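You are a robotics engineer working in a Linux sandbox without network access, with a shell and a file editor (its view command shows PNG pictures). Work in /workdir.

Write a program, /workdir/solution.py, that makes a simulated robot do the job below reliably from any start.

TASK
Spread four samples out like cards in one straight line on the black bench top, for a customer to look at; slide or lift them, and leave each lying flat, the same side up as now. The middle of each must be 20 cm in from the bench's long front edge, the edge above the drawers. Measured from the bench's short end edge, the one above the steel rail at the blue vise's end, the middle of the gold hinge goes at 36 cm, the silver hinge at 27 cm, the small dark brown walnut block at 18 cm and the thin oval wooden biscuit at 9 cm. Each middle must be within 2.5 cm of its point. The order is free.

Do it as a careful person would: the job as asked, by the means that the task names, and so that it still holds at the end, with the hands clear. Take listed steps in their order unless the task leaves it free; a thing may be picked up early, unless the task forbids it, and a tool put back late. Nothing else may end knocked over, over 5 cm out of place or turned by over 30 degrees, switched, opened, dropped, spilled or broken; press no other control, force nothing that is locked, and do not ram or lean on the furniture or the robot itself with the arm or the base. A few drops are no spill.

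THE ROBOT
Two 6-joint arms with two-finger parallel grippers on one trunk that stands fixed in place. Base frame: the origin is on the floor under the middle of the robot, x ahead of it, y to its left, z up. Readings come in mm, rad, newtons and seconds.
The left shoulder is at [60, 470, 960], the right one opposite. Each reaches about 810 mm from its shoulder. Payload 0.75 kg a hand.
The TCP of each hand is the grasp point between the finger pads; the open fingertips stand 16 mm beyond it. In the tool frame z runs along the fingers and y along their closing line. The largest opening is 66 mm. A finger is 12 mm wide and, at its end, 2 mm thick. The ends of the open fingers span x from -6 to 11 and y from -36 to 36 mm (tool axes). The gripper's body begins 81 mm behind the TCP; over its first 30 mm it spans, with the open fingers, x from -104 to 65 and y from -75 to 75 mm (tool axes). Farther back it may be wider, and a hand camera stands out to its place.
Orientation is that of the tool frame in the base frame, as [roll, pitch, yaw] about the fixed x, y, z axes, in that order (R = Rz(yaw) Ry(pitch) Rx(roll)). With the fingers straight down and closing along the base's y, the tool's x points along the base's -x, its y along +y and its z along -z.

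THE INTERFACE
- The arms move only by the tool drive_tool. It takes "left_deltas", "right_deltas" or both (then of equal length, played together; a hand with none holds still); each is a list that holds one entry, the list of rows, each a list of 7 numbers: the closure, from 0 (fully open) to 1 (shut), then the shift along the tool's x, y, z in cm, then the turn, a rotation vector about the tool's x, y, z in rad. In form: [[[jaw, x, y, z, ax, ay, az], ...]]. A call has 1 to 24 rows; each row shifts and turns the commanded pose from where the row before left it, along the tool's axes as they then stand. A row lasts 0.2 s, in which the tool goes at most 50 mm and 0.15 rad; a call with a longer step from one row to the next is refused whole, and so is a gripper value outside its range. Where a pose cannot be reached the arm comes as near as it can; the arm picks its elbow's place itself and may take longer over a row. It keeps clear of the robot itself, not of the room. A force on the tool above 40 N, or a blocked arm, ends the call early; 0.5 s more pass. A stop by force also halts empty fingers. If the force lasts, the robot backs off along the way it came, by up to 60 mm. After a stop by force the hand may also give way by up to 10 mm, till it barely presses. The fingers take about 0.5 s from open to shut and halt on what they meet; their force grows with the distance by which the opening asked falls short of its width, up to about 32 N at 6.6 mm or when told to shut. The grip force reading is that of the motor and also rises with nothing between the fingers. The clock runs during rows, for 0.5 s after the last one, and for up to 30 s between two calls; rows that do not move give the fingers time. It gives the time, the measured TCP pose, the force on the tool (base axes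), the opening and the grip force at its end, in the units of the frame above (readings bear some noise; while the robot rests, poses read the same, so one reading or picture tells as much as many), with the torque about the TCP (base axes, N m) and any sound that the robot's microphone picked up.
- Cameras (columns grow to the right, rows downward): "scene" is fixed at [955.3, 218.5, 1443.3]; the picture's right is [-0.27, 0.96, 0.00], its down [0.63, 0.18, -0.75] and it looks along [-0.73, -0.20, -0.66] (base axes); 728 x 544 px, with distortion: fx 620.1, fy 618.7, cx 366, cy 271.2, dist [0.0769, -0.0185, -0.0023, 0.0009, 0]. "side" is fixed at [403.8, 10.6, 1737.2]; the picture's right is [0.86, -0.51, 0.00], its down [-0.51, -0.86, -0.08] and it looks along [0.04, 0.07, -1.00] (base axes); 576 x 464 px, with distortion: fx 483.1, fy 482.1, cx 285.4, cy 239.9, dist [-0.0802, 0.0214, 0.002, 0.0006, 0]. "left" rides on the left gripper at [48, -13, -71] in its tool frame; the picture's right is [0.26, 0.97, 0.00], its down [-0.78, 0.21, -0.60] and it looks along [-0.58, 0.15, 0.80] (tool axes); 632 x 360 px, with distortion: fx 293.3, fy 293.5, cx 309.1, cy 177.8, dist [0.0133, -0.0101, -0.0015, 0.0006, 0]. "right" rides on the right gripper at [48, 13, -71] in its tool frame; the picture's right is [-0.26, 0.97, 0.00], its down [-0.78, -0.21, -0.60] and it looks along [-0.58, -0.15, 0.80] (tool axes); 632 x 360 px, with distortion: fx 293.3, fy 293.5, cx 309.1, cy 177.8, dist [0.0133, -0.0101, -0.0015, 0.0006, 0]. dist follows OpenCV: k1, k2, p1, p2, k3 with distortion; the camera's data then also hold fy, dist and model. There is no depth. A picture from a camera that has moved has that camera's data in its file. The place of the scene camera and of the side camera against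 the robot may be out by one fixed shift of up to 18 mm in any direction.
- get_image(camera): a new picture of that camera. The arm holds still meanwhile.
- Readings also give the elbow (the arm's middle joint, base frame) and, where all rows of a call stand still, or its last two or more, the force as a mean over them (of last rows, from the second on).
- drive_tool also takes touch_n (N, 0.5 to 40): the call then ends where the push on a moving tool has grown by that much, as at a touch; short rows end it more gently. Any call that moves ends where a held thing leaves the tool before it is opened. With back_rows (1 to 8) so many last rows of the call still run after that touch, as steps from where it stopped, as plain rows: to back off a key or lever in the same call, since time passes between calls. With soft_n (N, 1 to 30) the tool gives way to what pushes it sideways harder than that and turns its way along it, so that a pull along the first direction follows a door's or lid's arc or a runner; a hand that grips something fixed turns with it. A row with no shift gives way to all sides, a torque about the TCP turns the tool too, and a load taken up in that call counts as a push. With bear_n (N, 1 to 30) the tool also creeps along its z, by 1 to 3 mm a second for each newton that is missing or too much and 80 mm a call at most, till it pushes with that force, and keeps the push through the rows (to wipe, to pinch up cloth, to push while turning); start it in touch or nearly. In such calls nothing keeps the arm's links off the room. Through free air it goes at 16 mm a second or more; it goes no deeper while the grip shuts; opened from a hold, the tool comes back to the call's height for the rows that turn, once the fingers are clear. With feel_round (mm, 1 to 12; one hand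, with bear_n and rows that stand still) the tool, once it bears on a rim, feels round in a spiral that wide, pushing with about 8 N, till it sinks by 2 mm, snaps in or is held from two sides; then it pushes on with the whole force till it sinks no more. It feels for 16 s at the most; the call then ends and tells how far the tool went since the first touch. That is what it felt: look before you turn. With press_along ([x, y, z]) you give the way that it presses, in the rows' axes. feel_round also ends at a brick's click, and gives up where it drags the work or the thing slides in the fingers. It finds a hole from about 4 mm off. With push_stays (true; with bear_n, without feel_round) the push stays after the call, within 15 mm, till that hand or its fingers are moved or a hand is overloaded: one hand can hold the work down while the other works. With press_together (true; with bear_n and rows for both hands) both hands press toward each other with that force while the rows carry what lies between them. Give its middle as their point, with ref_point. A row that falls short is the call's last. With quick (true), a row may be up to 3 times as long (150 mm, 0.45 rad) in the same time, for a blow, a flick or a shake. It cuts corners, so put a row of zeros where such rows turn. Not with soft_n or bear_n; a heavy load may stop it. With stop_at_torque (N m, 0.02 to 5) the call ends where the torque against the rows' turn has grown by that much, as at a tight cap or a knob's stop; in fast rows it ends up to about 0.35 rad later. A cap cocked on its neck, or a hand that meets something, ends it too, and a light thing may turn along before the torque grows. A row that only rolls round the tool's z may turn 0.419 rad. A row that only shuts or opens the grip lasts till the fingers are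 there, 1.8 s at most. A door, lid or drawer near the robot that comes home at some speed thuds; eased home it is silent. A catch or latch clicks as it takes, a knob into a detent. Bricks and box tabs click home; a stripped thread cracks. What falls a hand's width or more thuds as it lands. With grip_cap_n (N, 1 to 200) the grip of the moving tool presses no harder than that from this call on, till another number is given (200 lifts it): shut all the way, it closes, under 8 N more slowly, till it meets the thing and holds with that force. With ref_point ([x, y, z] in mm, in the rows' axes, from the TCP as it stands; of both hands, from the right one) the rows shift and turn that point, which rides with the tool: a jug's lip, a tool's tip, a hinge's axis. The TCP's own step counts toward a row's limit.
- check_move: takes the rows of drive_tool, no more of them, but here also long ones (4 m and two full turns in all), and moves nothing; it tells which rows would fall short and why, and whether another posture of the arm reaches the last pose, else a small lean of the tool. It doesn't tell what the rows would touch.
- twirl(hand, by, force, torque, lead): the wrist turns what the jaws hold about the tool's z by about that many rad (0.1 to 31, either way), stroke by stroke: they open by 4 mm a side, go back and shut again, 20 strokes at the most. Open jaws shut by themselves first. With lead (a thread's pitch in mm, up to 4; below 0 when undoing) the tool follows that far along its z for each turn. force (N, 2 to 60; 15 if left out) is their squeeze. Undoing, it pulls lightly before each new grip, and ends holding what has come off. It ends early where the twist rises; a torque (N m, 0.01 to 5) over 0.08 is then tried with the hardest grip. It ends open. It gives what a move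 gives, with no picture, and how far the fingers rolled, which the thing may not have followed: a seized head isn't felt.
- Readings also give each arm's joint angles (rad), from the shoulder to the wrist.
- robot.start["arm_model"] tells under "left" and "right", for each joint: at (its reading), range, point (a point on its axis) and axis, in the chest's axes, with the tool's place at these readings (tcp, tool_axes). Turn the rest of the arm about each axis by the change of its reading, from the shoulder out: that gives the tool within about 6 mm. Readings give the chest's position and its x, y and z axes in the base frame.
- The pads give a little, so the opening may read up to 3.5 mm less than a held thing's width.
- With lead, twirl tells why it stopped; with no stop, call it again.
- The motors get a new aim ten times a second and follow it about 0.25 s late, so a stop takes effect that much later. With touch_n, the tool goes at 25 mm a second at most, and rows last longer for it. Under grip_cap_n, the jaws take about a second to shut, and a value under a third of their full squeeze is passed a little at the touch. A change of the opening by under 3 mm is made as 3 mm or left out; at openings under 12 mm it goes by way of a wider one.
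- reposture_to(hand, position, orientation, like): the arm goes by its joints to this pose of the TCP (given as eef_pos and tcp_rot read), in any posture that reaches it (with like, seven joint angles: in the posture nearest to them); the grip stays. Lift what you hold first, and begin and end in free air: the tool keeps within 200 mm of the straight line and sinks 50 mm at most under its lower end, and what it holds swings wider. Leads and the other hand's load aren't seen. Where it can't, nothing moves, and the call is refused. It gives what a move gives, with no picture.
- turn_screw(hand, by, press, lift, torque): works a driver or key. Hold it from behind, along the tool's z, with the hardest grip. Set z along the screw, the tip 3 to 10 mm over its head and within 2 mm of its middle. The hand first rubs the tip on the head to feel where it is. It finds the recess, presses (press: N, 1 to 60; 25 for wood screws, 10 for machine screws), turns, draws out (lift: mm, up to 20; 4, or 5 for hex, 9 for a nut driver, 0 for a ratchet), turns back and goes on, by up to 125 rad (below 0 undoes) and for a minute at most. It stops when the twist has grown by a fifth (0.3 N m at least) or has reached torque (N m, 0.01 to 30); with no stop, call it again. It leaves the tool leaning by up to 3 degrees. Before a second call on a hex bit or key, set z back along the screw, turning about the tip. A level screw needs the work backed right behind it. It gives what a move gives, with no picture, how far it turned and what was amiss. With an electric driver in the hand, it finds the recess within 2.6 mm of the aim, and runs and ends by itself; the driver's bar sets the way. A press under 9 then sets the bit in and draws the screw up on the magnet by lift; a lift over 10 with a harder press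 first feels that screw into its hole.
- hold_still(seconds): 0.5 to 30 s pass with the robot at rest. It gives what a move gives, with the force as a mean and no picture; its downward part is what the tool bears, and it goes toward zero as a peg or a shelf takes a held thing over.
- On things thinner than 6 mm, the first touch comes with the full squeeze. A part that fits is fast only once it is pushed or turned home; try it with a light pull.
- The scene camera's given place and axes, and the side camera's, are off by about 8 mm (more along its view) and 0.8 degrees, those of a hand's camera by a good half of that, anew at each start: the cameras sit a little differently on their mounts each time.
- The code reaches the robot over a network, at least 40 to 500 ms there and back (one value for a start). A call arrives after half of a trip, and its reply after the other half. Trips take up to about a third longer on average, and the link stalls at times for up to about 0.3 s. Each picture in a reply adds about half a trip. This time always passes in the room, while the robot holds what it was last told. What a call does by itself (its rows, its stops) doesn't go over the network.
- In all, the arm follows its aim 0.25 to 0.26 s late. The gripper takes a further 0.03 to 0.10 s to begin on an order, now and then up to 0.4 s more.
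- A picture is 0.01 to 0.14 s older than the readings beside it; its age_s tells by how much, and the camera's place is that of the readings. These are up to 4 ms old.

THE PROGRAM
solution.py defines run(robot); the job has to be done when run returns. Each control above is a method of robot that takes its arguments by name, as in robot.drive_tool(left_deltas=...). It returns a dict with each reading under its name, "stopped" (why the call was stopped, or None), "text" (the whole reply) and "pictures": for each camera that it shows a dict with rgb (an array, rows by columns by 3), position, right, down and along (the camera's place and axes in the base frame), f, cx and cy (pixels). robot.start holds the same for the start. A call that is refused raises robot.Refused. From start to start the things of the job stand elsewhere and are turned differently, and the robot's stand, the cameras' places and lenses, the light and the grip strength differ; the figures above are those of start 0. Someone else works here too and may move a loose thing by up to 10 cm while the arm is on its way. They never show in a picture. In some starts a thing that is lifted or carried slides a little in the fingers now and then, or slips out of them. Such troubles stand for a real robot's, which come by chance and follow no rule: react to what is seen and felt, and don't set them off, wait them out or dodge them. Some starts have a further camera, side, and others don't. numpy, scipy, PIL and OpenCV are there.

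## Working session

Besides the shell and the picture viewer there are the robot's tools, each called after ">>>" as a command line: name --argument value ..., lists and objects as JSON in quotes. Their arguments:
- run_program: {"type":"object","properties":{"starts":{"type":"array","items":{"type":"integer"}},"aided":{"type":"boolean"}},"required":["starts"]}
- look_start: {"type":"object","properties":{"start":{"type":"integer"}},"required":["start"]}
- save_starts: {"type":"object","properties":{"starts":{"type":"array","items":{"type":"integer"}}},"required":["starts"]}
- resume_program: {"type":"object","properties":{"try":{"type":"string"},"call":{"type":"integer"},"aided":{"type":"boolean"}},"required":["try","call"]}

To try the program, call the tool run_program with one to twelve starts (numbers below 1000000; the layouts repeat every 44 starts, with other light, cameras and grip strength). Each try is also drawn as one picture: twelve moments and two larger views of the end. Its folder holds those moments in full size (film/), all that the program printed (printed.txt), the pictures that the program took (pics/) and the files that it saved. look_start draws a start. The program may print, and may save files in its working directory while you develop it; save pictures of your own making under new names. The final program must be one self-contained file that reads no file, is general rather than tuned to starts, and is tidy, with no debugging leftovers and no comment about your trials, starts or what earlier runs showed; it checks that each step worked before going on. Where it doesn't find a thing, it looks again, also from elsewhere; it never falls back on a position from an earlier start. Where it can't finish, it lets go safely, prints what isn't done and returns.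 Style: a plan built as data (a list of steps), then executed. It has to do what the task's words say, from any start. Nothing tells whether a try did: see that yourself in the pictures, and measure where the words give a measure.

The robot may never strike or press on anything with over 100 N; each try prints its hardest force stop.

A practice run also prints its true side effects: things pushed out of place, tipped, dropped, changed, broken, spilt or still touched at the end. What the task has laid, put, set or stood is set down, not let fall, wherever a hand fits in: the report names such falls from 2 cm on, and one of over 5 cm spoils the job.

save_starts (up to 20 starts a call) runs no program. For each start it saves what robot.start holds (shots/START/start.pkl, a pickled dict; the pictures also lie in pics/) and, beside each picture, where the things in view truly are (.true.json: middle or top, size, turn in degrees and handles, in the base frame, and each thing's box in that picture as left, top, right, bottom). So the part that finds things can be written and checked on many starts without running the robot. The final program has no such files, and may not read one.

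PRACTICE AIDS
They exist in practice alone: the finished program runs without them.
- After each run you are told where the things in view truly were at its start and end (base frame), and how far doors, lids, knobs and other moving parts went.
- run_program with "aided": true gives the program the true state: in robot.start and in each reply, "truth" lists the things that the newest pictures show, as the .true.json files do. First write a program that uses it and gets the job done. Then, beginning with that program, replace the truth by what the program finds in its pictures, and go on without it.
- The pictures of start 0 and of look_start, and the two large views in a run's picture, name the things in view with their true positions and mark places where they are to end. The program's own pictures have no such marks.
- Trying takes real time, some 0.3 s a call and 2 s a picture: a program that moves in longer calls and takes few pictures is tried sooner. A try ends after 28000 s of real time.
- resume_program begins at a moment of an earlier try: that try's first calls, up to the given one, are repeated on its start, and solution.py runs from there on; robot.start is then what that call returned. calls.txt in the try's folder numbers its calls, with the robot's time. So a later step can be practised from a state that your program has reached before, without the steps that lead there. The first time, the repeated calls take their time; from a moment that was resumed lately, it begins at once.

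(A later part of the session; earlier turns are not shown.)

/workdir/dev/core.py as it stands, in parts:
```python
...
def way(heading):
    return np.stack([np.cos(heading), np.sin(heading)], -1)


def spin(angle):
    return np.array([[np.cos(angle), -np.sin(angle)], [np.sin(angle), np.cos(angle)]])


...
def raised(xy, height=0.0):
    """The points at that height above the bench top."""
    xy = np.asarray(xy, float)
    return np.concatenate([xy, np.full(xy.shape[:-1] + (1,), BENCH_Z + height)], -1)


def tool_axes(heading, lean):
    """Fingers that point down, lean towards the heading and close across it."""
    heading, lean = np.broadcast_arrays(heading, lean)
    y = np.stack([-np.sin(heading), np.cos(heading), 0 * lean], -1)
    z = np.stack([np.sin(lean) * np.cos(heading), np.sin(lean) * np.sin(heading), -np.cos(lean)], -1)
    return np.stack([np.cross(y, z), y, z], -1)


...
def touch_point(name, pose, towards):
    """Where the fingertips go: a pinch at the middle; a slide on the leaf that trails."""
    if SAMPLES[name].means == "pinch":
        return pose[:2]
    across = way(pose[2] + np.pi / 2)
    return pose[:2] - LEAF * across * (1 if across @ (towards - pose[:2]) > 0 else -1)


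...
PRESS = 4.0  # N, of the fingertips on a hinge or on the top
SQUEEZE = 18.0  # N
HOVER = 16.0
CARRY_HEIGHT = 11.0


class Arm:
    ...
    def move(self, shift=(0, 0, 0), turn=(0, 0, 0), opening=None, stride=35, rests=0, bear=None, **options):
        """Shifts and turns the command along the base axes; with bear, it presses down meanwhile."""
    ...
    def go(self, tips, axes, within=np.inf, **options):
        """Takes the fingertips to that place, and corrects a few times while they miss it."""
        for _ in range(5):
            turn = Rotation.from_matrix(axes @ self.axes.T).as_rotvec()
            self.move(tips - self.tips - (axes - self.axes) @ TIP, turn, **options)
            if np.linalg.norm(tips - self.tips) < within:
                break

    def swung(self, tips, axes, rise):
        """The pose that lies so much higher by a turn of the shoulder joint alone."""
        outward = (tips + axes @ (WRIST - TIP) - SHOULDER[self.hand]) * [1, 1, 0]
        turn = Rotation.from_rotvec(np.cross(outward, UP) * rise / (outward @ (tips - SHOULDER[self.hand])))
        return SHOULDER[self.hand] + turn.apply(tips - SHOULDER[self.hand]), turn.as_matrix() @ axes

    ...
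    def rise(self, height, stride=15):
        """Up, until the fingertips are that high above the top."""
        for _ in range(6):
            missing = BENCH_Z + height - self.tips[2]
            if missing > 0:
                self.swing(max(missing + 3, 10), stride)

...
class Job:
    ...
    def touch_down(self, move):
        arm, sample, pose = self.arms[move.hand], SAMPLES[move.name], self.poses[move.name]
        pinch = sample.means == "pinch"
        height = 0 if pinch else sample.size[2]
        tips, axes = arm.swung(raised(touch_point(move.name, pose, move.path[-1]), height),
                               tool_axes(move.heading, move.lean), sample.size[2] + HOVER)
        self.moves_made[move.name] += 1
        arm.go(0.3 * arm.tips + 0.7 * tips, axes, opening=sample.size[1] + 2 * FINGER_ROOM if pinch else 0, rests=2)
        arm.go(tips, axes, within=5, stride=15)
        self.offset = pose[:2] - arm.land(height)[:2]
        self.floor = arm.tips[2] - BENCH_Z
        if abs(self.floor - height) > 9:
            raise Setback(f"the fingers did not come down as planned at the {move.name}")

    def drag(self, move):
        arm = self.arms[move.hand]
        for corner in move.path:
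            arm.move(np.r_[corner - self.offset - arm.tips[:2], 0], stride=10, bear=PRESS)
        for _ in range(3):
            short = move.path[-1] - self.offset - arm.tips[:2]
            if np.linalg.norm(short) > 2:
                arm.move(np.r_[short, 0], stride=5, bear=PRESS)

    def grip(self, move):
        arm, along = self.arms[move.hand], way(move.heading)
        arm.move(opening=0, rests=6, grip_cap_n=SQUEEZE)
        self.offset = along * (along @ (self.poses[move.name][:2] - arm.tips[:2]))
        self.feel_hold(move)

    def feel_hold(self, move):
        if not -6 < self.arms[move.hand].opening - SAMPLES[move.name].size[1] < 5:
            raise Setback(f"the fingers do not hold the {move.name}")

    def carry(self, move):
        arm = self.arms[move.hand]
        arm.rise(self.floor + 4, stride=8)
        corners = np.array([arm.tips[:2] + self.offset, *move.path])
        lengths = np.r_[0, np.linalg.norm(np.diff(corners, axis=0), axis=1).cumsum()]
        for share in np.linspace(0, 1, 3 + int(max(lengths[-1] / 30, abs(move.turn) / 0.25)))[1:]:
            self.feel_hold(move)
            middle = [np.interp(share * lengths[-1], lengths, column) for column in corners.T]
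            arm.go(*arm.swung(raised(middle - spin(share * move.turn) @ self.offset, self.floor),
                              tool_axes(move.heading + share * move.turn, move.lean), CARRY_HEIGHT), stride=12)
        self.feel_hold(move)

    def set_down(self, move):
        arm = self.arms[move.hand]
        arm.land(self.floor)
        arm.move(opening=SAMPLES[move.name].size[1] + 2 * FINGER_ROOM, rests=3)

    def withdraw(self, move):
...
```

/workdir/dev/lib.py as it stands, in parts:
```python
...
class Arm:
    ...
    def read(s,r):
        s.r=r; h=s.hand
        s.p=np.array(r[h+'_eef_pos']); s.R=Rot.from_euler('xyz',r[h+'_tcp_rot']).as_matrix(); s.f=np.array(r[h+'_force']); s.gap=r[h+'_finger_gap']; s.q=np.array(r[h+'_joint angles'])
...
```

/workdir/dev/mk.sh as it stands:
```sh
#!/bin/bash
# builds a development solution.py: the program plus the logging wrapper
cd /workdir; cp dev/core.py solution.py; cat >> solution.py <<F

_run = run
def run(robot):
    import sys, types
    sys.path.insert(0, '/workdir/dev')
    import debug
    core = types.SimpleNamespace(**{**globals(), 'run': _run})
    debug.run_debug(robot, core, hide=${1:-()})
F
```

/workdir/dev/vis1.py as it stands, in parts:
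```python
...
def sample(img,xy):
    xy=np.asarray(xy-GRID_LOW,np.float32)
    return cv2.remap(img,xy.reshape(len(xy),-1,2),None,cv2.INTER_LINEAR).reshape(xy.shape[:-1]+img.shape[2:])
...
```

```bash
cd /workdir && awk '/^view biscuit/{p=1} p' runs/009_start1/trace.txt | sed -e 's/ hd [-0-9.]* ln/ ln/' | cut -c1-170 | head -130
```

```text
view biscuit left ln 36 turn -7 path [[90.0, 200.0]]
  #85 t135 l d(-88,-165,-11) tip(120.5,-70.7,95.3) ln 36.6 lvl 0.2 F 14 gap 66.0 gf 0.0
confirm biscuit
 SEEN[leriscsi] g(361,199,40)e(1,2) s(263,198,135)e(1,1) b(116,33,135)e(2,2) w(180,202,125)e(0,-0)
touch_down biscuit
  #90 t141 l d(-4,78,-48) tip(116.9,-2.3,43.8) ln 38.4 lvl -0.2 F 11 gap 42.1 gf 0.1 | T(113.8,31.7,2,-45)
  #91 t143 l d(-2,39,-24) tip(114.1,36.7,21.4) ln 38.1 lvl -0.6 F 13 gap 42.1 gf 0.1 | T(113.8,31.7,2,-45)
  #92 t144 l d(1,-4,-21) tip(114.6,35.4,3.3) ln 36.4 lvl -0.5 F 8 gap 42.1 gf 0.0 | T(113.8,31.7,2,-45)
  #93 t146 l d(0,-1,-3) tip(114.9,35.0,0.8) ln 36.2 lvl -0.3 F 9 gap 41.9 gf 0.0 | T(113.8,31.7,2,-45)
  #94 t148 l d(0,0,0) B tip(114.5,36.4,0.4) ln 36.5 lvl -0.2 F 13 gap 42.1 gf 0.4 | T(113.8,31.7,2,-45)
grip biscuit
  #95 t151 l d(0,0,0) tip(116.4,38.2,0.3) ln 36.6 lvl -0.2 F 6 gap 21.1 gf 19.2 | T(117.3,32.4,2,-39)
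carry biscuit
  #96 t153 l d(-0,1,10) tip(116.0,37.9,0.3) ln 36.5 lvl -0.3 F 3 gap 21.1 gf 19.1 | T(116.6,31.7,2,-39)
  #97 t154 l d(-0,1,10) tip(114.4,37.9,1.1) ln 36.8 lvl -0.3 F 9 gap 21.1 gf 18.7 | T(115.2,31.7,3,-38)
  #98 t155 l d(-0,1,10) tip(112.1,38.9,10.6) ln 37.8 lvl -0.8 F 16 gap 21.1 gf 18.8 | T(113.0,32.4,12,-39)
  #99 t157 l d(-4,26,1) tip(108.2,63.4,23.9) ln 38.4 lvl -0.7 F 14 gap 21.1 gf 18.6 | T(109.5,57.2,25,-40)
  #100 t158 l d(-4,25,-13) tip(104.8,87.9,11.9) ln 37.1 lvl -0.4 F 15 gap 21.1 gf 18.8 | T(106.0,81.9,14,-41)
  #101 t160 l d(-3,24,-0) tip(101.4,112.2,11.3) ln 37.2 lvl -0.2 F 16 gap 21.1 gf 18.8 | T(102.4,106.7,13,-42)
  #102 t161 l d(-3,23,0) tip(98.8,134.8,11.4) ln 37.1 lvl -0.2 F 17 gap 21.1 gf 19.4 | T(100.3,130.0,14,-44)
  #103 t162 l d(-4,24,0) tip(95.2,159.9,11.2) ln 36.9 lvl -0.1 F 19 gap 21.1 gf 19.0 | T(96.8,154.8,14,-44)
  #104 t163 l d(-3,23,0) tip(93.0,181.3,11.2) ln 36.9 lvl 0.0 F 21 gap 21.1 gf 19.1 | T(94.7,176.7,14,-46)
  #105 t165 l d(-4,25,0) tip(89.0,207.7,11.7) ln 36.9 lvl -0.3 F 24 gap 21.1 gf 18.9 | T(90.4,203.6,14,-47)
set_down biscuit
  #106 t166 l d(0,-1,-11) tip(89.2,208.1,2.1) ln 36.3 lvl -0.2 F 11 gap 20.8 gf 19.0 | T(90.4,203.6,5,-47)
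  #107 t169 l d(0,0,0) B tip(88.2,212.0,-0.8) ln 37.5 lvl -0.3 F 9 gap 20.8 gf 19.1 | T(90.4,207.8,2,-47)
  #108 t171 l d(0,0,0) B tip(88.2,212.0,-0.8) ln 37.5 lvl -0.3 F 10 gap 20.8 gf 18.4 | T(90.4,207.8,2,-47)
  #109 t173 l d(0,0,0) tip(82.6,210.7,-0.6) ln 37.5 lvl -0.2 F 13 gap 41.6 gf 0.0 | T(90.4,207.8,2,-47)
withdraw biscuit
  #110 t175 l d(-0,2,49) tip(88.2,211.2,10.5) ln 38.1 lvl -0.2 F 16 gap 41.9 gf 0.1 | T(90.4,207.8,2,-47)
  #111 t176 l d(-0,2,38) tip(87.5,214.8,44.6) ln 40.9 lvl -0.7 F 7 gap 41.9 gf 0.1 | T(90.4,207.8,2,-47)
  #112 t177 l d(-0,0,10) tip(88.4,216.3,56.3) ln 42.0 lvl -0.4 F 13 gap 41.9 gf 0.1 | T(90.4,207.8,2,-47)
  #113 t179 l d(14,-115,42) tip(101.1,104.5,105.2) ln 37.5 lvl -0.5 F 17 gap 65.8 gf 0.0 | T(90.4,207.8,2,-47)
check biscuit
 SEEN[leriscsi] g(361,199,45)e(1,2) s(263,198,135)e(1,1) b(91,209,135)e(0,1) w(180,205,130)e(0,2)
SETBACK check the biscuit does not lie as expected (9 mm off)
view silver hinge left ln 36 turn 0 path [[270.0, 200.0]]
  #118 t185 l d(155,-28,-16) tip(258.8,87.8,91.5) ln 35.2 lvl -0.4 F 18 gap 65.8 gf 0.1
confirm silver hinge
 SEEN[leriscsi] g(361,199,45)e(1,2) s(263,198,135)e(1,1) b(89,207,130)e(-1,-0) w(180,202,125)e(0,-0)
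touch_down silver hinge
  #123 t192 l d(-8,78,-49) tip(252.8,165.2,54.9) ln 38.7 lvl 0.2 F 7 gap 0.0 gf 0.0 | T(262.2,196.2,3,44)
  #124 t194 l d(-7,35,-35) tip(247.5,199.8,18.9) ln 37.7 lvl -0.3 F 21 gap 0.0 gf 0.1 | T(262.2,196.2,3,44)
  #125 t195 l d(-0,-2,-17) tip(246.6,199.1,4.9) ln 36.6 lvl -0.3 F 6 gap 0.0 gf 0.0 | T(262.2,196.2,3,44)
  #126 t198 l d(0,0,0) B tip(246.4,202.4,4.0) ln 37.5 lvl -0.3 F 15 gap 0.0 gf 0.0 | T(262.9,198.4,3,44)
drag silver hinge
  #127 t199 l d(7,-1,0) B tip(246.6,202.8,3.9) ln 37.6 lvl -0.4 F 9 gap 0.0 gf 0.0 | T(262.9,198.4,3,44)
  #128 t200 l d(7,-1,0) B tip(251.4,203.1,3.9) ln 37.7 lvl -0.5 F 15 gap 0.0 gf 0.0 | T(267.8,199.1,3,44)
  #129 t201 l d(2,-1,0) B tip(251.4,203.0,3.8) ln 37.9 lvl -0.5 F 21 gap 0.0 gf 0.0 | T(267.8,199.1,3,44)
  #130 t202 l d(2,-1,0) B tip(252.5,202.5,3.6) ln 38.0 lvl -0.5 F 22 gap 0.0 gf 0.1 | T(268.5,198.4,3,44)
withdraw silver hinge
  #131 t204 l d(0,2,45) tip(261.3,196.6,14.4) ln 38.4 lvl -0.2 F 23 gap 0.0 gf 0.1 | T(275.6,193.7,3,42)
  #132 t205 l d(0,1,34) tip(261.9,200.4,42.8) ln 40.7 lvl -0.1 F 9 gap 0.0 gf 0.1 | T(275.6,193.7,3,42)
  #133 t207 l d(0,0,10) tip(263.7,201.7,55.0) ln 41.7 lvl 0.3 F 11 gap 0.0 gf 0.0 | T(275.6,193.7,3,42)
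  #134 t208 l d(3,-101,41) tip(262.9,100.6,101.7) ln 37.8 lvl -0.3 F 16 gap 65.8 gf 0.0 | T(275.6,193.7,3,42)
check silver hinge
 SEEN[leriscsi] g(361,199,45)e(1,2) s(276,196,130)e(0,2) b(89,207,135)e(-1,-0) w(180,202,130)e(0,-0)
view biscuit left ln 39 turn 0 path [[90.0, 200.0]]
  #139 t214 l d(-173,-12,-13) tip(96.6,86.5,103.8) ln 39.7 lvl 0.1 F 16 gap 65.8 gf 0.2
confirm biscuit
 SEEN[leriscsi] g(362,198,45)e(3,0) s(277,195,130)e(2,1) b(89,207,130)e(-1,-0) w(180,205,130)e(0,2)
touch_down biscuit
  #144 t220 l d(-6,88,-55) tip(86.1,172.4,42.0) ln 40.3 lvl 0.0 F 19 gap 41.6 gf 0.1 | T(90.4,207.8,2,-47)
  #145 t222 l d(3,38,-22) tip(88.9,211.5,20.4) ln 40.8 lvl -0.4 F 21 gap 41.6 gf 0.0 | T(90.4,207.8,2,-47)
  #146 t223 l d(1,-3,-20) tip(89.1,210.3,2.6) ln 39.6 lvl -0.2 F 15 gap 41.6 gf 0.0 | T(90.4,207.8,2,-47)
  #147 t226 l d(0,0,0) B tip(88.3,213.3,1.2) ln 40.4 lvl -0.3 F 12 gap 41.9 gf 0.0 | T(90.4,207.8,2,-47)
grip biscuit
  #148 t229 l d(0,0,0) tip(92.6,215.4,1.2) ln 40.7 lvl -0.3 F 9 gap 19.5 gf 16.4 | T(94.7,205.0,2,-45)
carry biscuit
  #149 t230 l d(-0,1,10) tip(92.5,215.0,1.4) ln 40.4 lvl -0.1 F 13 gap 19.2 gf 15.6 | T(94.0,204.3,2,-45)
  #150 t232 l d(-0,1,10) tip(91.6,214.5,1.5) ln 40.4 lvl -0.5 F 17 gap 18.7 gf 18.0 | T(94.0,202.8,2,-45)
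  #151 t234 l d(-0,1,10) tip(90.7,215.2,3.3) ln 40.5 lvl -0.4 F 7 gap 16.6 gf 2.1 | T(93.2,196.5,2,-50)
  #152 t235 l d(-0,1,10) tip(91.7,214.8,3.6) ln 40.3 lvl -0.4 F 6 gap 0.0 gf 24.6 | T(98.9,183.8,2,-63) STOP stopped in row 1 (left hand): the held thing left the tool; t
SETBACK carry the left arm stopped: stopped in row 1 (left hand): the held thing left the tool; the commanded pose is now the measured one
  #153 t236 l d(-0,2,45) tip(91.6,217.0,26.2) ln 42.3 lvl -0.7 F 11 gap 0.0 gf 25.0 | T(98.9,183.8,2,-63)
  #154 t238 l d(-0,1,22) tip(91.6,219.7,46.0) ln 44.0 lvl -1.0 F 9 gap 0.0 gf 24.8 | T(98.9,183.8,2,-63)
  #155 t239 l d(1,-123,49) tip(90.1,99.1,106.6) ln 42.1 lvl -0.6 F 16 gap 66.0 gf 0.1 | T(98.9,183.8,2,-63)
 SEEN[leriscsi] g(362,198,45)e(3,0) s(277,195,135)e(2,1) b(99,183,115)e(0,-0) w(178,203,130)e(-1,1)
view biscuit left ln 39 turn 15 path [[90.0, 200.0]]
  #160 t245 l d(52,-12,-15) tip(138.1,72.5,91.8) ln 39.6 lvl -0.0 F 17 gap 66.0 gf 0.1
confirm biscuit
 SEEN[leriscsi] g(361,199,45)e(1,2) s(277,195,130)e(2,1) b(99,183,115)e(0,-0) w(180,202,130)e(0,-0)
touch_down biscuit
  #165 t250 l d(-29,79,-51) tip(115.9,151.2,53.0) ln 41.7 lvl 0.4 F 17 gap 42.4 gf 0.1 | T(98.9,183.8,2,-63)
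  #166 t252 l d(-17,35,-33) tip(96.6,186.8,21.4) ln 40.9 lvl 0.2 F 21 gap 42.4 gf 0.2 | T(98.9,183.8,2,-63)
  #167 t254 l d(0,-3,-21) tip(96.7,183.8,2.3) ln 39.1 lvl -0.2 F 15 gap 42.4 gf 0.1 | T(98.9,183.8,2,-63)
  #168 t256 l d(0,0,0) B tip(96.0,187.5,1.6) ln 40.0 lvl 0.1 F 10 gap 42.4 gf 0.0 | T(98.9,183.8,2,-63)
grip biscuit
  #169 t260 l d(0,0,0) tip(99.9,188.6,1.4) ln 40.0 lvl 0.2 F 15 gap 21.3 gf 15.4 | T(102.4,184.5,2,-59)
carry biscuit
  #170 t261 l d(-0,1,10) tip(98.5,188.3,1.4) ln 40.2 lvl 0.1 F 13 gap 21.3 gf 16.4 | T(101.0,184.5,2,-60)
  #171 t263 l d(-0,1,10) tip(98.4,187.8,1.4) ln 40.0 lvl 0.3 F 9 gap 21.6 gf 15.6 | T(100.3,183.8,2,-59)
  #172 t264 l d(-0,1,10) tip(96.9,186.1,1.7) ln 39.8 lvl 0.1 F 24 gap 21.6 gf 15.9 | T(99.6,181.6,2,-60)
  #173 t265 l d(-0,1,10) tip(96.5,187.6,11.3) ln 40.7 lvl 0.2 F 23 gap 21.6 gf 15.4 | T(98.9,183.8,12,-59)
  #174 t266 l d(-2,8,1) tip(94.2,194.6,25.3) ln 40.9 lvl 0.2 F 16 gap 21.6 gf 15.6 | T(96.1,189.4,25,-55)
  #175 t268 l d(-2,6,-13) tip(90.9,201.0,21.5) ln 40.3 lvl -0.2 F 21 gap 21.6 gf 16.0 | T(91.8,196.5,21,-50)
  #176 t269 l d(-1,5,-9) tip(88.1,206.5,12.4) ln 39.9 lvl -0.3 F 23 gap 21.6 gf 15.5 | T(88.3,201.4,12,-45)
set_down biscuit
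  #177 t270 l d(0,-1,-11) tip(88.5,206.0,3.0) ln 39.1 lvl -0.1 F 22 gap 21.3 gf 15.3 | T(89.0,200.7,2,-45)
  #178 t273 l d(0,0,0) B tip(87.9,209.3,2.9) ln 40.0 lvl -0.1 F 20 gap 21.3 gf 18.7 | T(88.3,204.3,2,-45)
  #179 t274 l d(0,0,0) tip(81.7,208.4,3.1) ln 40.1 lvl -0.1 F 15 gap 41.9 gf 0.1 | T(88.3,204.3,2,-45)
withdraw biscuit
  #180 t276 l d(-0,2,45) tip(85.5,208.2,11.4) ln 40.9 lvl -0.2 F 23 gap 42.1 gf 0.2 | T(88.3,204.3,2,-45)
  #181 t278 l d(-0,2,37) tip(84.9,211.5,44.5) ln 43.7 lvl -0.4 F 11 gap 42.1 gf 0.1 | T(88.3,204.3,2,-45)
  #182 t279 l d(-0,0,10) tip(85.0,211.8,53.2) ln 44.2 lvl -0.4 F 9 gap 42.1 gf 0.0 | T(88.3,204.3,2,-45)
  #183 t280 l d(14,-123,44) tip(101.9,93.2,103.5) ln 40.8 lvl -0.5 F 16 gap 66.0 gf 0.1 | T(88.3,204.3,2,-45)
check biscuit
 SEEN[leriscsi] g(361,199,45)e(1,2) s(277,195,135)e(2,1) b(88,203,135)e(-0,-1) w(180,205,130)e(0,2)
survey
  #188 t286 l d(42,-103,184) tip(149.0,-92.3,236.3) ln 2.4 lvl -2.4 F 9 gap 66.0 gf 0.0
  #189 t288 r d(104,14,-17) tip(-19.0,181.3,226.9) ln 5.3 lvl 0.2 F 21 gap 66.0 gf 0.0
  #192 t291 l d(211,51,-31) tip(366.3,-65.4,206.6) ln 16.4 lvl 0.1 F 9 gap 66.0 gf 0.1
  #193 t293 r d(31,-138,4) tip(-1.0,40.0,234.8) ln 0.6 lvl -0.4 F 30 gap 66.0 gf 0.1
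  #196 t296 l d(-78,-70,29) tip(295.8,-138.0,222.7) ln 7.5 lvl -0.8 F 13 gap 66.0 gf 0.1
  #197 t298 r d(-118,112,4) tip(-112.1,151.1,236.9) ln 3.8 lvl -0.2 F 18 gap 66.0 gf 0.1
 SEEN[lerilerileriscsi] g(361,199,45)e(1,2) s(277,195,130)e(2,1) b(88,203,135)e(-0,-1) w(181,203,130)e(2,1)
FINAL g(-0.4,-2.9) yaw -47 s(5.6,-6.3) yaw 42 w(-0.5,2.1) yaw 38 b(-1.7,4.3) yaw -45 [1, 2, 1, 3] calls 201 mounts [-0.5  1.5  5. ] [ -1.5  -4.  -11. ]
```

```bash
cd /workdir && awk '/^view biscuit/{p=1} /^view walnut/{p=0} p' runs/009_start2/trace.txt | cut -c1-170 | head -75
```

```text
view biscuit right hd 315 ln 30 turn 15 path [[90.0, 200.0]]
  #51 t77 l d(38,-198,197) tip(293.8,-190.2,241.2) hd -48.6 ln 9.2 lvl -2.1 F 8 gap 66.0 gf 0.0
  #52 t80 r d(116,76,-114) tip(11.8,45.4,94.4) hd -44.2 ln 31.1 lvl 0.1 F 23 gap 66.0 gf 0.1
confirm biscuit
 SEEN[leriscsi] g(361,201,45)e(-1,-2) s(269,199,135)e(-0,-2) b(13,127,135)e(3,-2) w(112,45,45)e(-3,-3)
touch_down biscuit
  #57 t86 r d(7,53,-54) tip(14.1,101.0,27.3) hd -45.2 ln 29.9 lvl 0.8 F 22 gap 42.2 gf 0.0 | T(9.8,129.5,2,-45)
  #58 t87 r d(2,25,-7) tip(15.9,124.9,21.3) hd -45.6 ln 28.9 lvl 2.2 F 20 gap 42.2 gf 0.1 | T(9.8,129.5,2,-45)
  #59 t88 r d(-4,1,-21) tip(15.2,126.4,18.6) hd -45.2 ln 29.2 lvl 2.2 F 5 gap 42.2 gf 0.0 | T(9.8,129.5,2,-45)
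  #60 t90 r d(-3,1,-18) tip(12.0,129.1,0.8) hd -45.2 ln 29.8 lvl 0.1 F 8 gap 41.8 gf 0.0 | T(9.8,129.5,2,-45)
  #61 t92 r d(0,0,0) B tip(12.4,129.0,0.6) hd -45.5 ln 29.9 lvl 0.4 F 10 gap 41.1 gf 0.0 | T(9.8,129.5,2,-45)
grip biscuit
  #62 t99 r d(0,0,0) tip(13.0,129.0,0.7) hd -45.5 ln 29.9 lvl 0.4 F 13 gap 28.6 gf 16.4 | T(13.3,128.8,2,-45)
SETBACK grip the fingers do not hold the biscuit
  #63 t103 r d(0,0,0) B tip(13.0,129.0,0.6) hd -45.4 ln 30.0 lvl 0.4 F 14 gap 28.6 gf 16.4 | T(13.3,128.8,2,-45)
  #64 t106 r d(0,0,0) tip(12.7,129.1,0.7) hd -45.4 ln 30.1 lvl 0.4 F 4 gap 48.6 gf 0.0 | T(13.3,128.8,2,-45)
  #65 t107 r d(3,-1,48) tip(17.0,126.5,26.4) hd -45.4 ln 28.8 lvl 3.4 F 17 gap 48.6 gf 0.1 | T(13.3,128.8,2,-45)
  #66 t108 r d(1,-0,22) tip(19.5,125.9,45.9) hd -45.5 ln 28.3 lvl 5.9 F 13 gap 48.6 gf 0.0 | T(13.3,128.8,2,-45)
  #67 t110 r d(-3,-83,42) tip(12.1,47.9,106.5) hd -44.8 ln 29.8 lvl 2.1 F 22 gap 65.6 gf 0.0 | T(13.3,128.8,2,-45)
 SEEN[leriscsi] g(361,201,45)e(-1,-2) s(269,199,135)e(-0,-2) b(13,127,135)e(-0,-1) w(112,45,45)e(-3,-3)
view biscuit left hd 315 ln 42 turn -7 path [[90.0, 200.0]]
  #104 t160 r d(-147,-9,195) tip(-117.4,103.3,243.9) hd 43.7 ln 4.4 lvl -0.5 F 8 gap 66.0 gf 0.1
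  #105 t164 l d(-257,229,-90) tip(19.6,-7.6,84.4) hd -43.5 ln 41.3 lvl 0.3 F 12 gap 66.0 gf 0.1
confirm biscuit
 SEEN[leriscsi] g(361,201,45)e(-1,-2) s(269,199,135)e(-0,-2) b(14,126,135)e(1,-3) w(185,201,20)e(0,-2)
touch_down biscuit
  #110 t169 l d(-15,99,-38) tip(16.8,86.9,33.5) hd -44.8 ln 43.7 lvl -0.8 F 17 gap 41.8 gf 0.0 | T(13.3,128.8,2,-45)
  #111 t170 l d(-4,42,-13) tip(12.2,129.4,21.0) hd -45.2 ln 44.0 lvl -0.7 F 22 gap 41.8 gf 0.1 | T(13.3,128.8,2,-45)
  #112 t172 l d(1,-2,-21) tip(12.8,128.2,2.5) hd -45.2 ln 42.6 lvl -0.4 F 12 gap 41.8 gf 0.0 | T(13.3,128.8,2,-45)
  #113 t174 l d(0,0,0) B tip(12.9,130.1,-0.7) hd -45.2 ln 43.1 lvl -0.2 F 12 gap 42.2 gf 1.0 | T(13.3,128.8,2,-45)
  #114 t176 l d(0,0,0) B tip(12.8,130.2,-0.7) hd -45.2 ln 43.1 lvl -0.2 F 13 gap 42.2 gf 0.3 | T(13.3,128.8,2,-45)
grip biscuit
  #115 t180 l d(0,0,0) tip(15.8,131.8,-0.8) hd -45.3 ln 43.3 lvl 0.0 F 8 gap 21.4 gf 16.1 | T(18.3,129.5,2,-40)
carry biscuit
  #116 t181 l d(-0,1,10) tip(15.6,131.8,-0.9) hd -45.3 ln 43.3 lvl 0.0 F 5 gap 21.4 gf 16.2 | T(18.3,129.5,2,-40)
  #117 t182 l d(-0,1,10) tip(15.5,131.7,-1.0) hd -45.4 ln 43.1 lvl -0.1 F 4 gap 21.4 gf 16.3 | T(18.3,129.5,2,-40)
  #118 t183 l d(-0,1,10) tip(14.8,131.5,-0.0) hd -45.0 ln 43.4 lvl -0.3 F 16 gap 21.4 gf 15.9 | T(18.3,129.5,3,-40)
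  #119 t184 l d(-0,1,10) tip(13.6,132.2,4.4) hd -45.2 ln 43.7 lvl -0.4 F 20 gap 21.4 gf 16.3 | T(16.9,129.5,7,-40)
  #120 t185 l d(14,17,6) tip(25.0,148.0,25.4) hd -47.0 ln 44.0 lvl -0.9 F 15 gap 21.4 gf 16.0 | T(28.2,145.1,29,-42)
  #121 t187 l d(18,16,-15) tip(44.0,164.6,21.5) hd -47.7 ln 43.6 lvl -0.7 F 13 gap 21.4 gf 16.0 | T(47.3,162.7,26,-43)
  #122 t188 l d(14,14,-11) tip(58.5,176.8,10.4) hd -49.4 ln 43.1 lvl -0.2 F 26 gap 21.4 gf 16.8 | T(62.1,174.8,15,-45)
  #123 t189 l d(15,16,-0) tip(71.8,192.8,9.8) hd -51.3 ln 42.8 lvl -0.4 F 29 gap 21.4 gf 16.1 | T(75.6,191.0,15,-47)
  #124 t190 l d(17,15,1) tip(89.1,209.0,11.8) hd -52.6 ln 43.1 lvl 0.0 F 26 gap 21.4 gf 15.9 | T(93.2,207.3,18,-48)
set_down biscuit
  #125 t191 l d(0,-1,-12) tip(89.2,209.1,4.4) hd -52.7 ln 42.7 lvl -0.2 F 5 gap 21.4 gf 15.8 | T(93.2,207.3,10,-48)
  #126 t192 l d(0,-1,-5) tip(89.9,207.8,-2.2) hd -52.4 ln 42.1 lvl -0.3 F 8 gap 21.4 gf 15.9 | T(94.0,206.6,4,-48)
  #127 t195 l d(0,0,0) B tip(90.2,210.7,-3.9) hd -52.5 ln 43.0 lvl 0.0 F 12 gap 21.4 gf 16.2 | T(94.7,208.7,2,-48)
  #128 t196 l d(0,0,0) tip(83.0,209.5,-3.8) hd -53.3 ln 43.1 lvl -0.5 F 11 gap 41.8 gf 0.0 | T(94.0,209.4,2,-48)
withdraw biscuit
  #129 t198 l d(-0,2,52) tip(89.0,209.5,1.6) hd -52.6 ln 43.1 lvl -0.0 F 18 gap 42.2 gf 0.0 | T(94.0,209.4,2,-48)
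  #130 t200 l d(-0,2,46) tip(86.6,216.7,47.1) hd -52.3 ln 46.8 lvl -0.5 F 8 gap 42.2 gf 0.0 | T(94.0,209.4,2,-48)
  #131 t201 l d(20,-140,50) tip(107.7,79.0,109.8) hd -52.5 ln 43.6 lvl -0.1 F 18 gap 66.0 gf 0.1 | T(94.0,209.4,2,-48)
check biscuit
 SEEN[leriscsi] g(361,201,45)e(-1,-2) s(269,199,135)e(-0,-2) b(95,207,130)e(1,-3) w(183,201,20)e(-3,-2)
SETBACK check the biscuit does not lie as expected (8 mm off)
survey
  #136 t206 l d(26,-132,192) tip(147.0,-136.6,244.4) hd -46.7 ln 2.1 lvl -2.1 F 8 gap 66.0 gf 0.0
  #137 t208 r d(104,20,-27) tip(-20.9,132.3,230.9) hd 55.0 ln 5.3 lvl 0.3 F 22 gap 66.0 gf 0.1
  #140 t210 l d(214,48,-41) tip(368.0,-113.0,214.1) hd -53.6 ln 17.0 lvl -0.0 F 8 gap 66.0 gf 0.0
  #141 t212 r d(33,-138,-0) tip(-2.9,-8.1,234.5) hd 45.3 ln 0.5 lvl -0.5 F 32 gap 66.0 gf 0.1
  #144 t214 l d(-79,-71,22) tip(297.6,-187.7,223.4) hd -48.7 ln 7.3 lvl -0.8 F 15 gap 66.0 gf 0.0
  #145 t216 r d(-115,113,5) tip(-111.1,100.3,238.0) hd 44.6 ln 3.9 lvl -0.0 F 19 gap 66.0 gf 0.0
 SEEN[lerilerileriscsi] g(361,201,45)e(-1,-2) s(269,199,135)e(-0,-2) b(95,207,130)e(1,-3) w(183,201,20)e(-3,-2)
FINAL g(1.5,3.0) yaw -46 s(-0.7,1.4) yaw 44 w(5.2,3.1) yaw -68 b(4.0,9.4) yaw -48 [1, 1, 2, 1] calls 149 mounts [ 0.  -0.5  2. ] [-2.5 -1.  13. ]
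```

```bash
cd /workdir && grep -E 'SEEN|^view|SETBACK' runs/009_start4/trace.txt | cut -c1-150; grep -E 'SEEN|^view|SETBACK' runs/009_start1/trace.txt | cut -c1-150 | head -12; for s in 0 1 2 4; do awk '/^view/{n=$2} /T\(/{match($0,/T\([^)]*\)/); if(!(n in s)){s[n]=1; print n, substr($0,RSTART,RLENGTH)}}' runs/009_start$s/trace.txt | tr '\n' ' '; echo; done
```

```text
 SEEN[scsileleleririri] g(368,129,45)e(-1,-1) s(238,69,135)e(-1,-2) b(46,133,135)e(-0,-4) w(84,40,45)e(-1,-3)
view gold hinge left hd -28 ln 42 turn 0 path [[360.0, 200.0]]
 SEEN[leriscsi] g(367,130,45)e(-2,1) s(238,69,135)e(-1,-2) b(44,134,135)e(-2,-2) w(84,40,45)e(-1,-3)
 SEEN[leriscsi] g(356,196,45)e(-4,-2) s(238,69,135)e(-1,-2) b(44,134,135)e(-2,-2) w(84,40,45)e(-1,-3)
view silver hinge left hd -39 ln 42 turn 0 path [[270.0, 200.0]]
 SEEN[leriscsi] g(356,196,45)e(-4,-2) s(238,69,135)e(-1,-2) b(44,134,135)e(-2,-2) w(84,40,45)e(-1,-3)
 SEEN[leriscsi] g(357,198,45)e(-2,-0) s(274,195,135)e(-3,-2) b(44,134,135)e(-2,-2) w(84,40,45)e(-1,-3)
view walnut block right hd 45 ln 42 turn -15 path [[180.0, 200.0]]
 SEEN[leriscsi] g(356,196,45)e(-4,-2) s(274,195,135)e(-3,-2) b(46,136,135)e(-0,-1) w(84,40,45)e(-1,-3)
 SEEN[leriscsi] g(357,198,45)e(-2,-0) s(274,195,135)e(-3,-2) b(44,134,135)e(-2,-2) w(183,203,30)e(-3,-2)
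view biscuit left hd 315 ln 42 turn 0 path [[90.0, 200.0]]
 SEEN[leriscsi] g(357,198,45)e(-2,-0) s(275,197,135)e(-2,-1) b(44,134,135)e(-2,-2) w(182,201,30)e(-4,-3)
 SEEN[leriscsi] g(357,198,45)e(-2,-0) s(275,197,135)e(-2,-1) b(93,204,135)e(-1,-4) w(183,203,30)e(-3,-2)
 SEEN[lerilerileriscsi] g(357,198,45)e(-2,-0) s(275,197,135)e(-2,-1) b(93,204,135)e(-1,-4) w(183,203,30)e(-3,-2)
 SEEN[siscleleleririri] g(303,164,45)e(2,2) s(252,70,135)e(2,0) b(115,32,135)e(1,0) w(180,29,45)e(-0,0)
view gold hinge left hd -35 ln 36 turn 0 path [[360.0, 200.0]]
 SEEN[leriscsi] g(303,164,45)e(2,2) s(252,70,135)e(2,0) b(116,33,135)e(2,2) w(180,29,45)e(-0,0)
 SEEN[leriscsi] g(361,199,45)e(1,2) s(252,70,135)e(2,0) b(116,33,135)e(2,2) w(180,29,45)e(-0,0)
view silver hinge left hd -43 ln 36 turn 0 path [[270.0, 75.0], [270.0, 200.0]]
 SEEN[leriscsi] g(361,199,45)e(1,2) s(252,70,135)e(2,0) b(115,32,135)e(1,0) w(181,28,45)e(1,-1)
 SEEN[leriscsi] g(361,199,45)e(1,2) s(263,198,135)e(1,1) b(115,32,135)e(1,0) w(181,31,45)e(1,2)
view walnut block left hd 225 ln 36 turn 82 path [[180.0, 200.0]]
 SEEN[leriscsi] g(361,199,45)e(1,2) s(263,198,135)e(1,1) b(113,33,135)e(-0,2) w(181,28,45)e(1,-1)
 SEEN[leriscsi] g(361,199,45)e(1,2) s(263,198,135)e(1,1) b(116,33,135)e(2,2) w(178,203,130)e(-1,1)
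view biscuit left hd 315 ln 36 turn -7 path [[90.0, 200.0]]
 SEEN[leriscsi] g(361,199,40)e(1,2) s(263,198,135)e(1,1) b(116,33,135)e(2,2) w(180,202,125)e(0,-0)
gold T(343.1,119.3,3,-45) silver T(180.4,150.5,3,45) biscuit T(60.9,34.6,2,-45) walnut T(171.2,62.8,8,-45) 
gold T(301.1,161.8,3,-45) silver T(250.2,69.9,3,45) walnut T(180.2,28.9,8,-45) biscuit T(113.8,31.7,2,-45) 
gold T(354.9,134.4,3,-45) silver T(262.2,58.8,3,45) biscuit T(9.8,129.5,2,-45) walnut T(115.2,48.2,8,-45) 
gold T(369.2,129.4,3,-45) silver T(238.3,70.8,3,45) walnut T(84.3,43.2,8,-45) biscuit T(46.1,136.6,2,-45) 
```

```bash
cd /workdir && python - <<'E'
import re
p='dev/core.py'; s=open(p).read()
old=s[s.index('    def drag(self, move):'):s.index('    def grip(self, move):')]
new='''    def drag(self, move):
        """What the arm lags behind these legs it makes up as the fingertips come off."""
        arm = self.arms[move.hand]
        for leg in np.diff([arm.tips[:2] + self.offset, *move.path], axis=0):
            arm.move(np.r_[leg, 0], stride=10, bear=PRESS)

'''
s=s.replace(old,new)
s=s.replace('''HOVER = 16.0
''','''HOVER = 16.0
CREEP = 3.0  # leaning fingertips slide this far ahead as they come to bear
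''')
s=s.replace('''        tips, axes = arm.swung(raised(touch_point(move.name, pose, move.path[-1]), height),
                               tool_axes(move.heading, move.lean), sample.size[2] + HOVER)
''','''        point = touch_point(move.name, pose, move.path[-1]) - CREEP * way(move.heading)
        tips, axes = arm.swung(raised(point, height), tool_axes(move.heading, move.lean), sample.size[2] + HOVER)
''')
old=s[s.index('    def carry(self, move):'):s.index('    def set_down(self, move):')]
new='''    def carry(self, move):
        """The first stretch is aimed low, because the arm rises by itself as its joints come free."""
        arm = self.arms[move.hand]
        arm.rise(self.floor + 4, stride=8)
        corners = np.array([arm.tips[:2] + self.offset, *move.path])
        corners[-1] -= CREEP * way(move.heading + move.turn)
        lengths = np.r_[0, np.linalg.norm(np.diff(corners, axis=0), axis=1).cumsum()]
        shares = np.linspace(0, 1, 3 + int(max(lengths[-1] / 30, abs(move.turn) / 0.25)))[1:]
        for share in shares:
            self.feel_hold(move)
            middle = [np.interp(share * lengths[-1], lengths, column) for column in corners.T]
            tips = raised(middle - spin(share * move.turn) @ self.offset, self.floor)
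            axes = tool_axes(move.heading + share * move.turn, move.lean)
            arm.go(*arm.swung(tips, axes, CARRY_HEIGHT * (share > shares[0])), stride=12)
        self.feel_hold(move)

'''
s=s.replace(old,new)
open(p,'w').write(s)
E
bash dev/mk.sh
```

```text
(no output)
```

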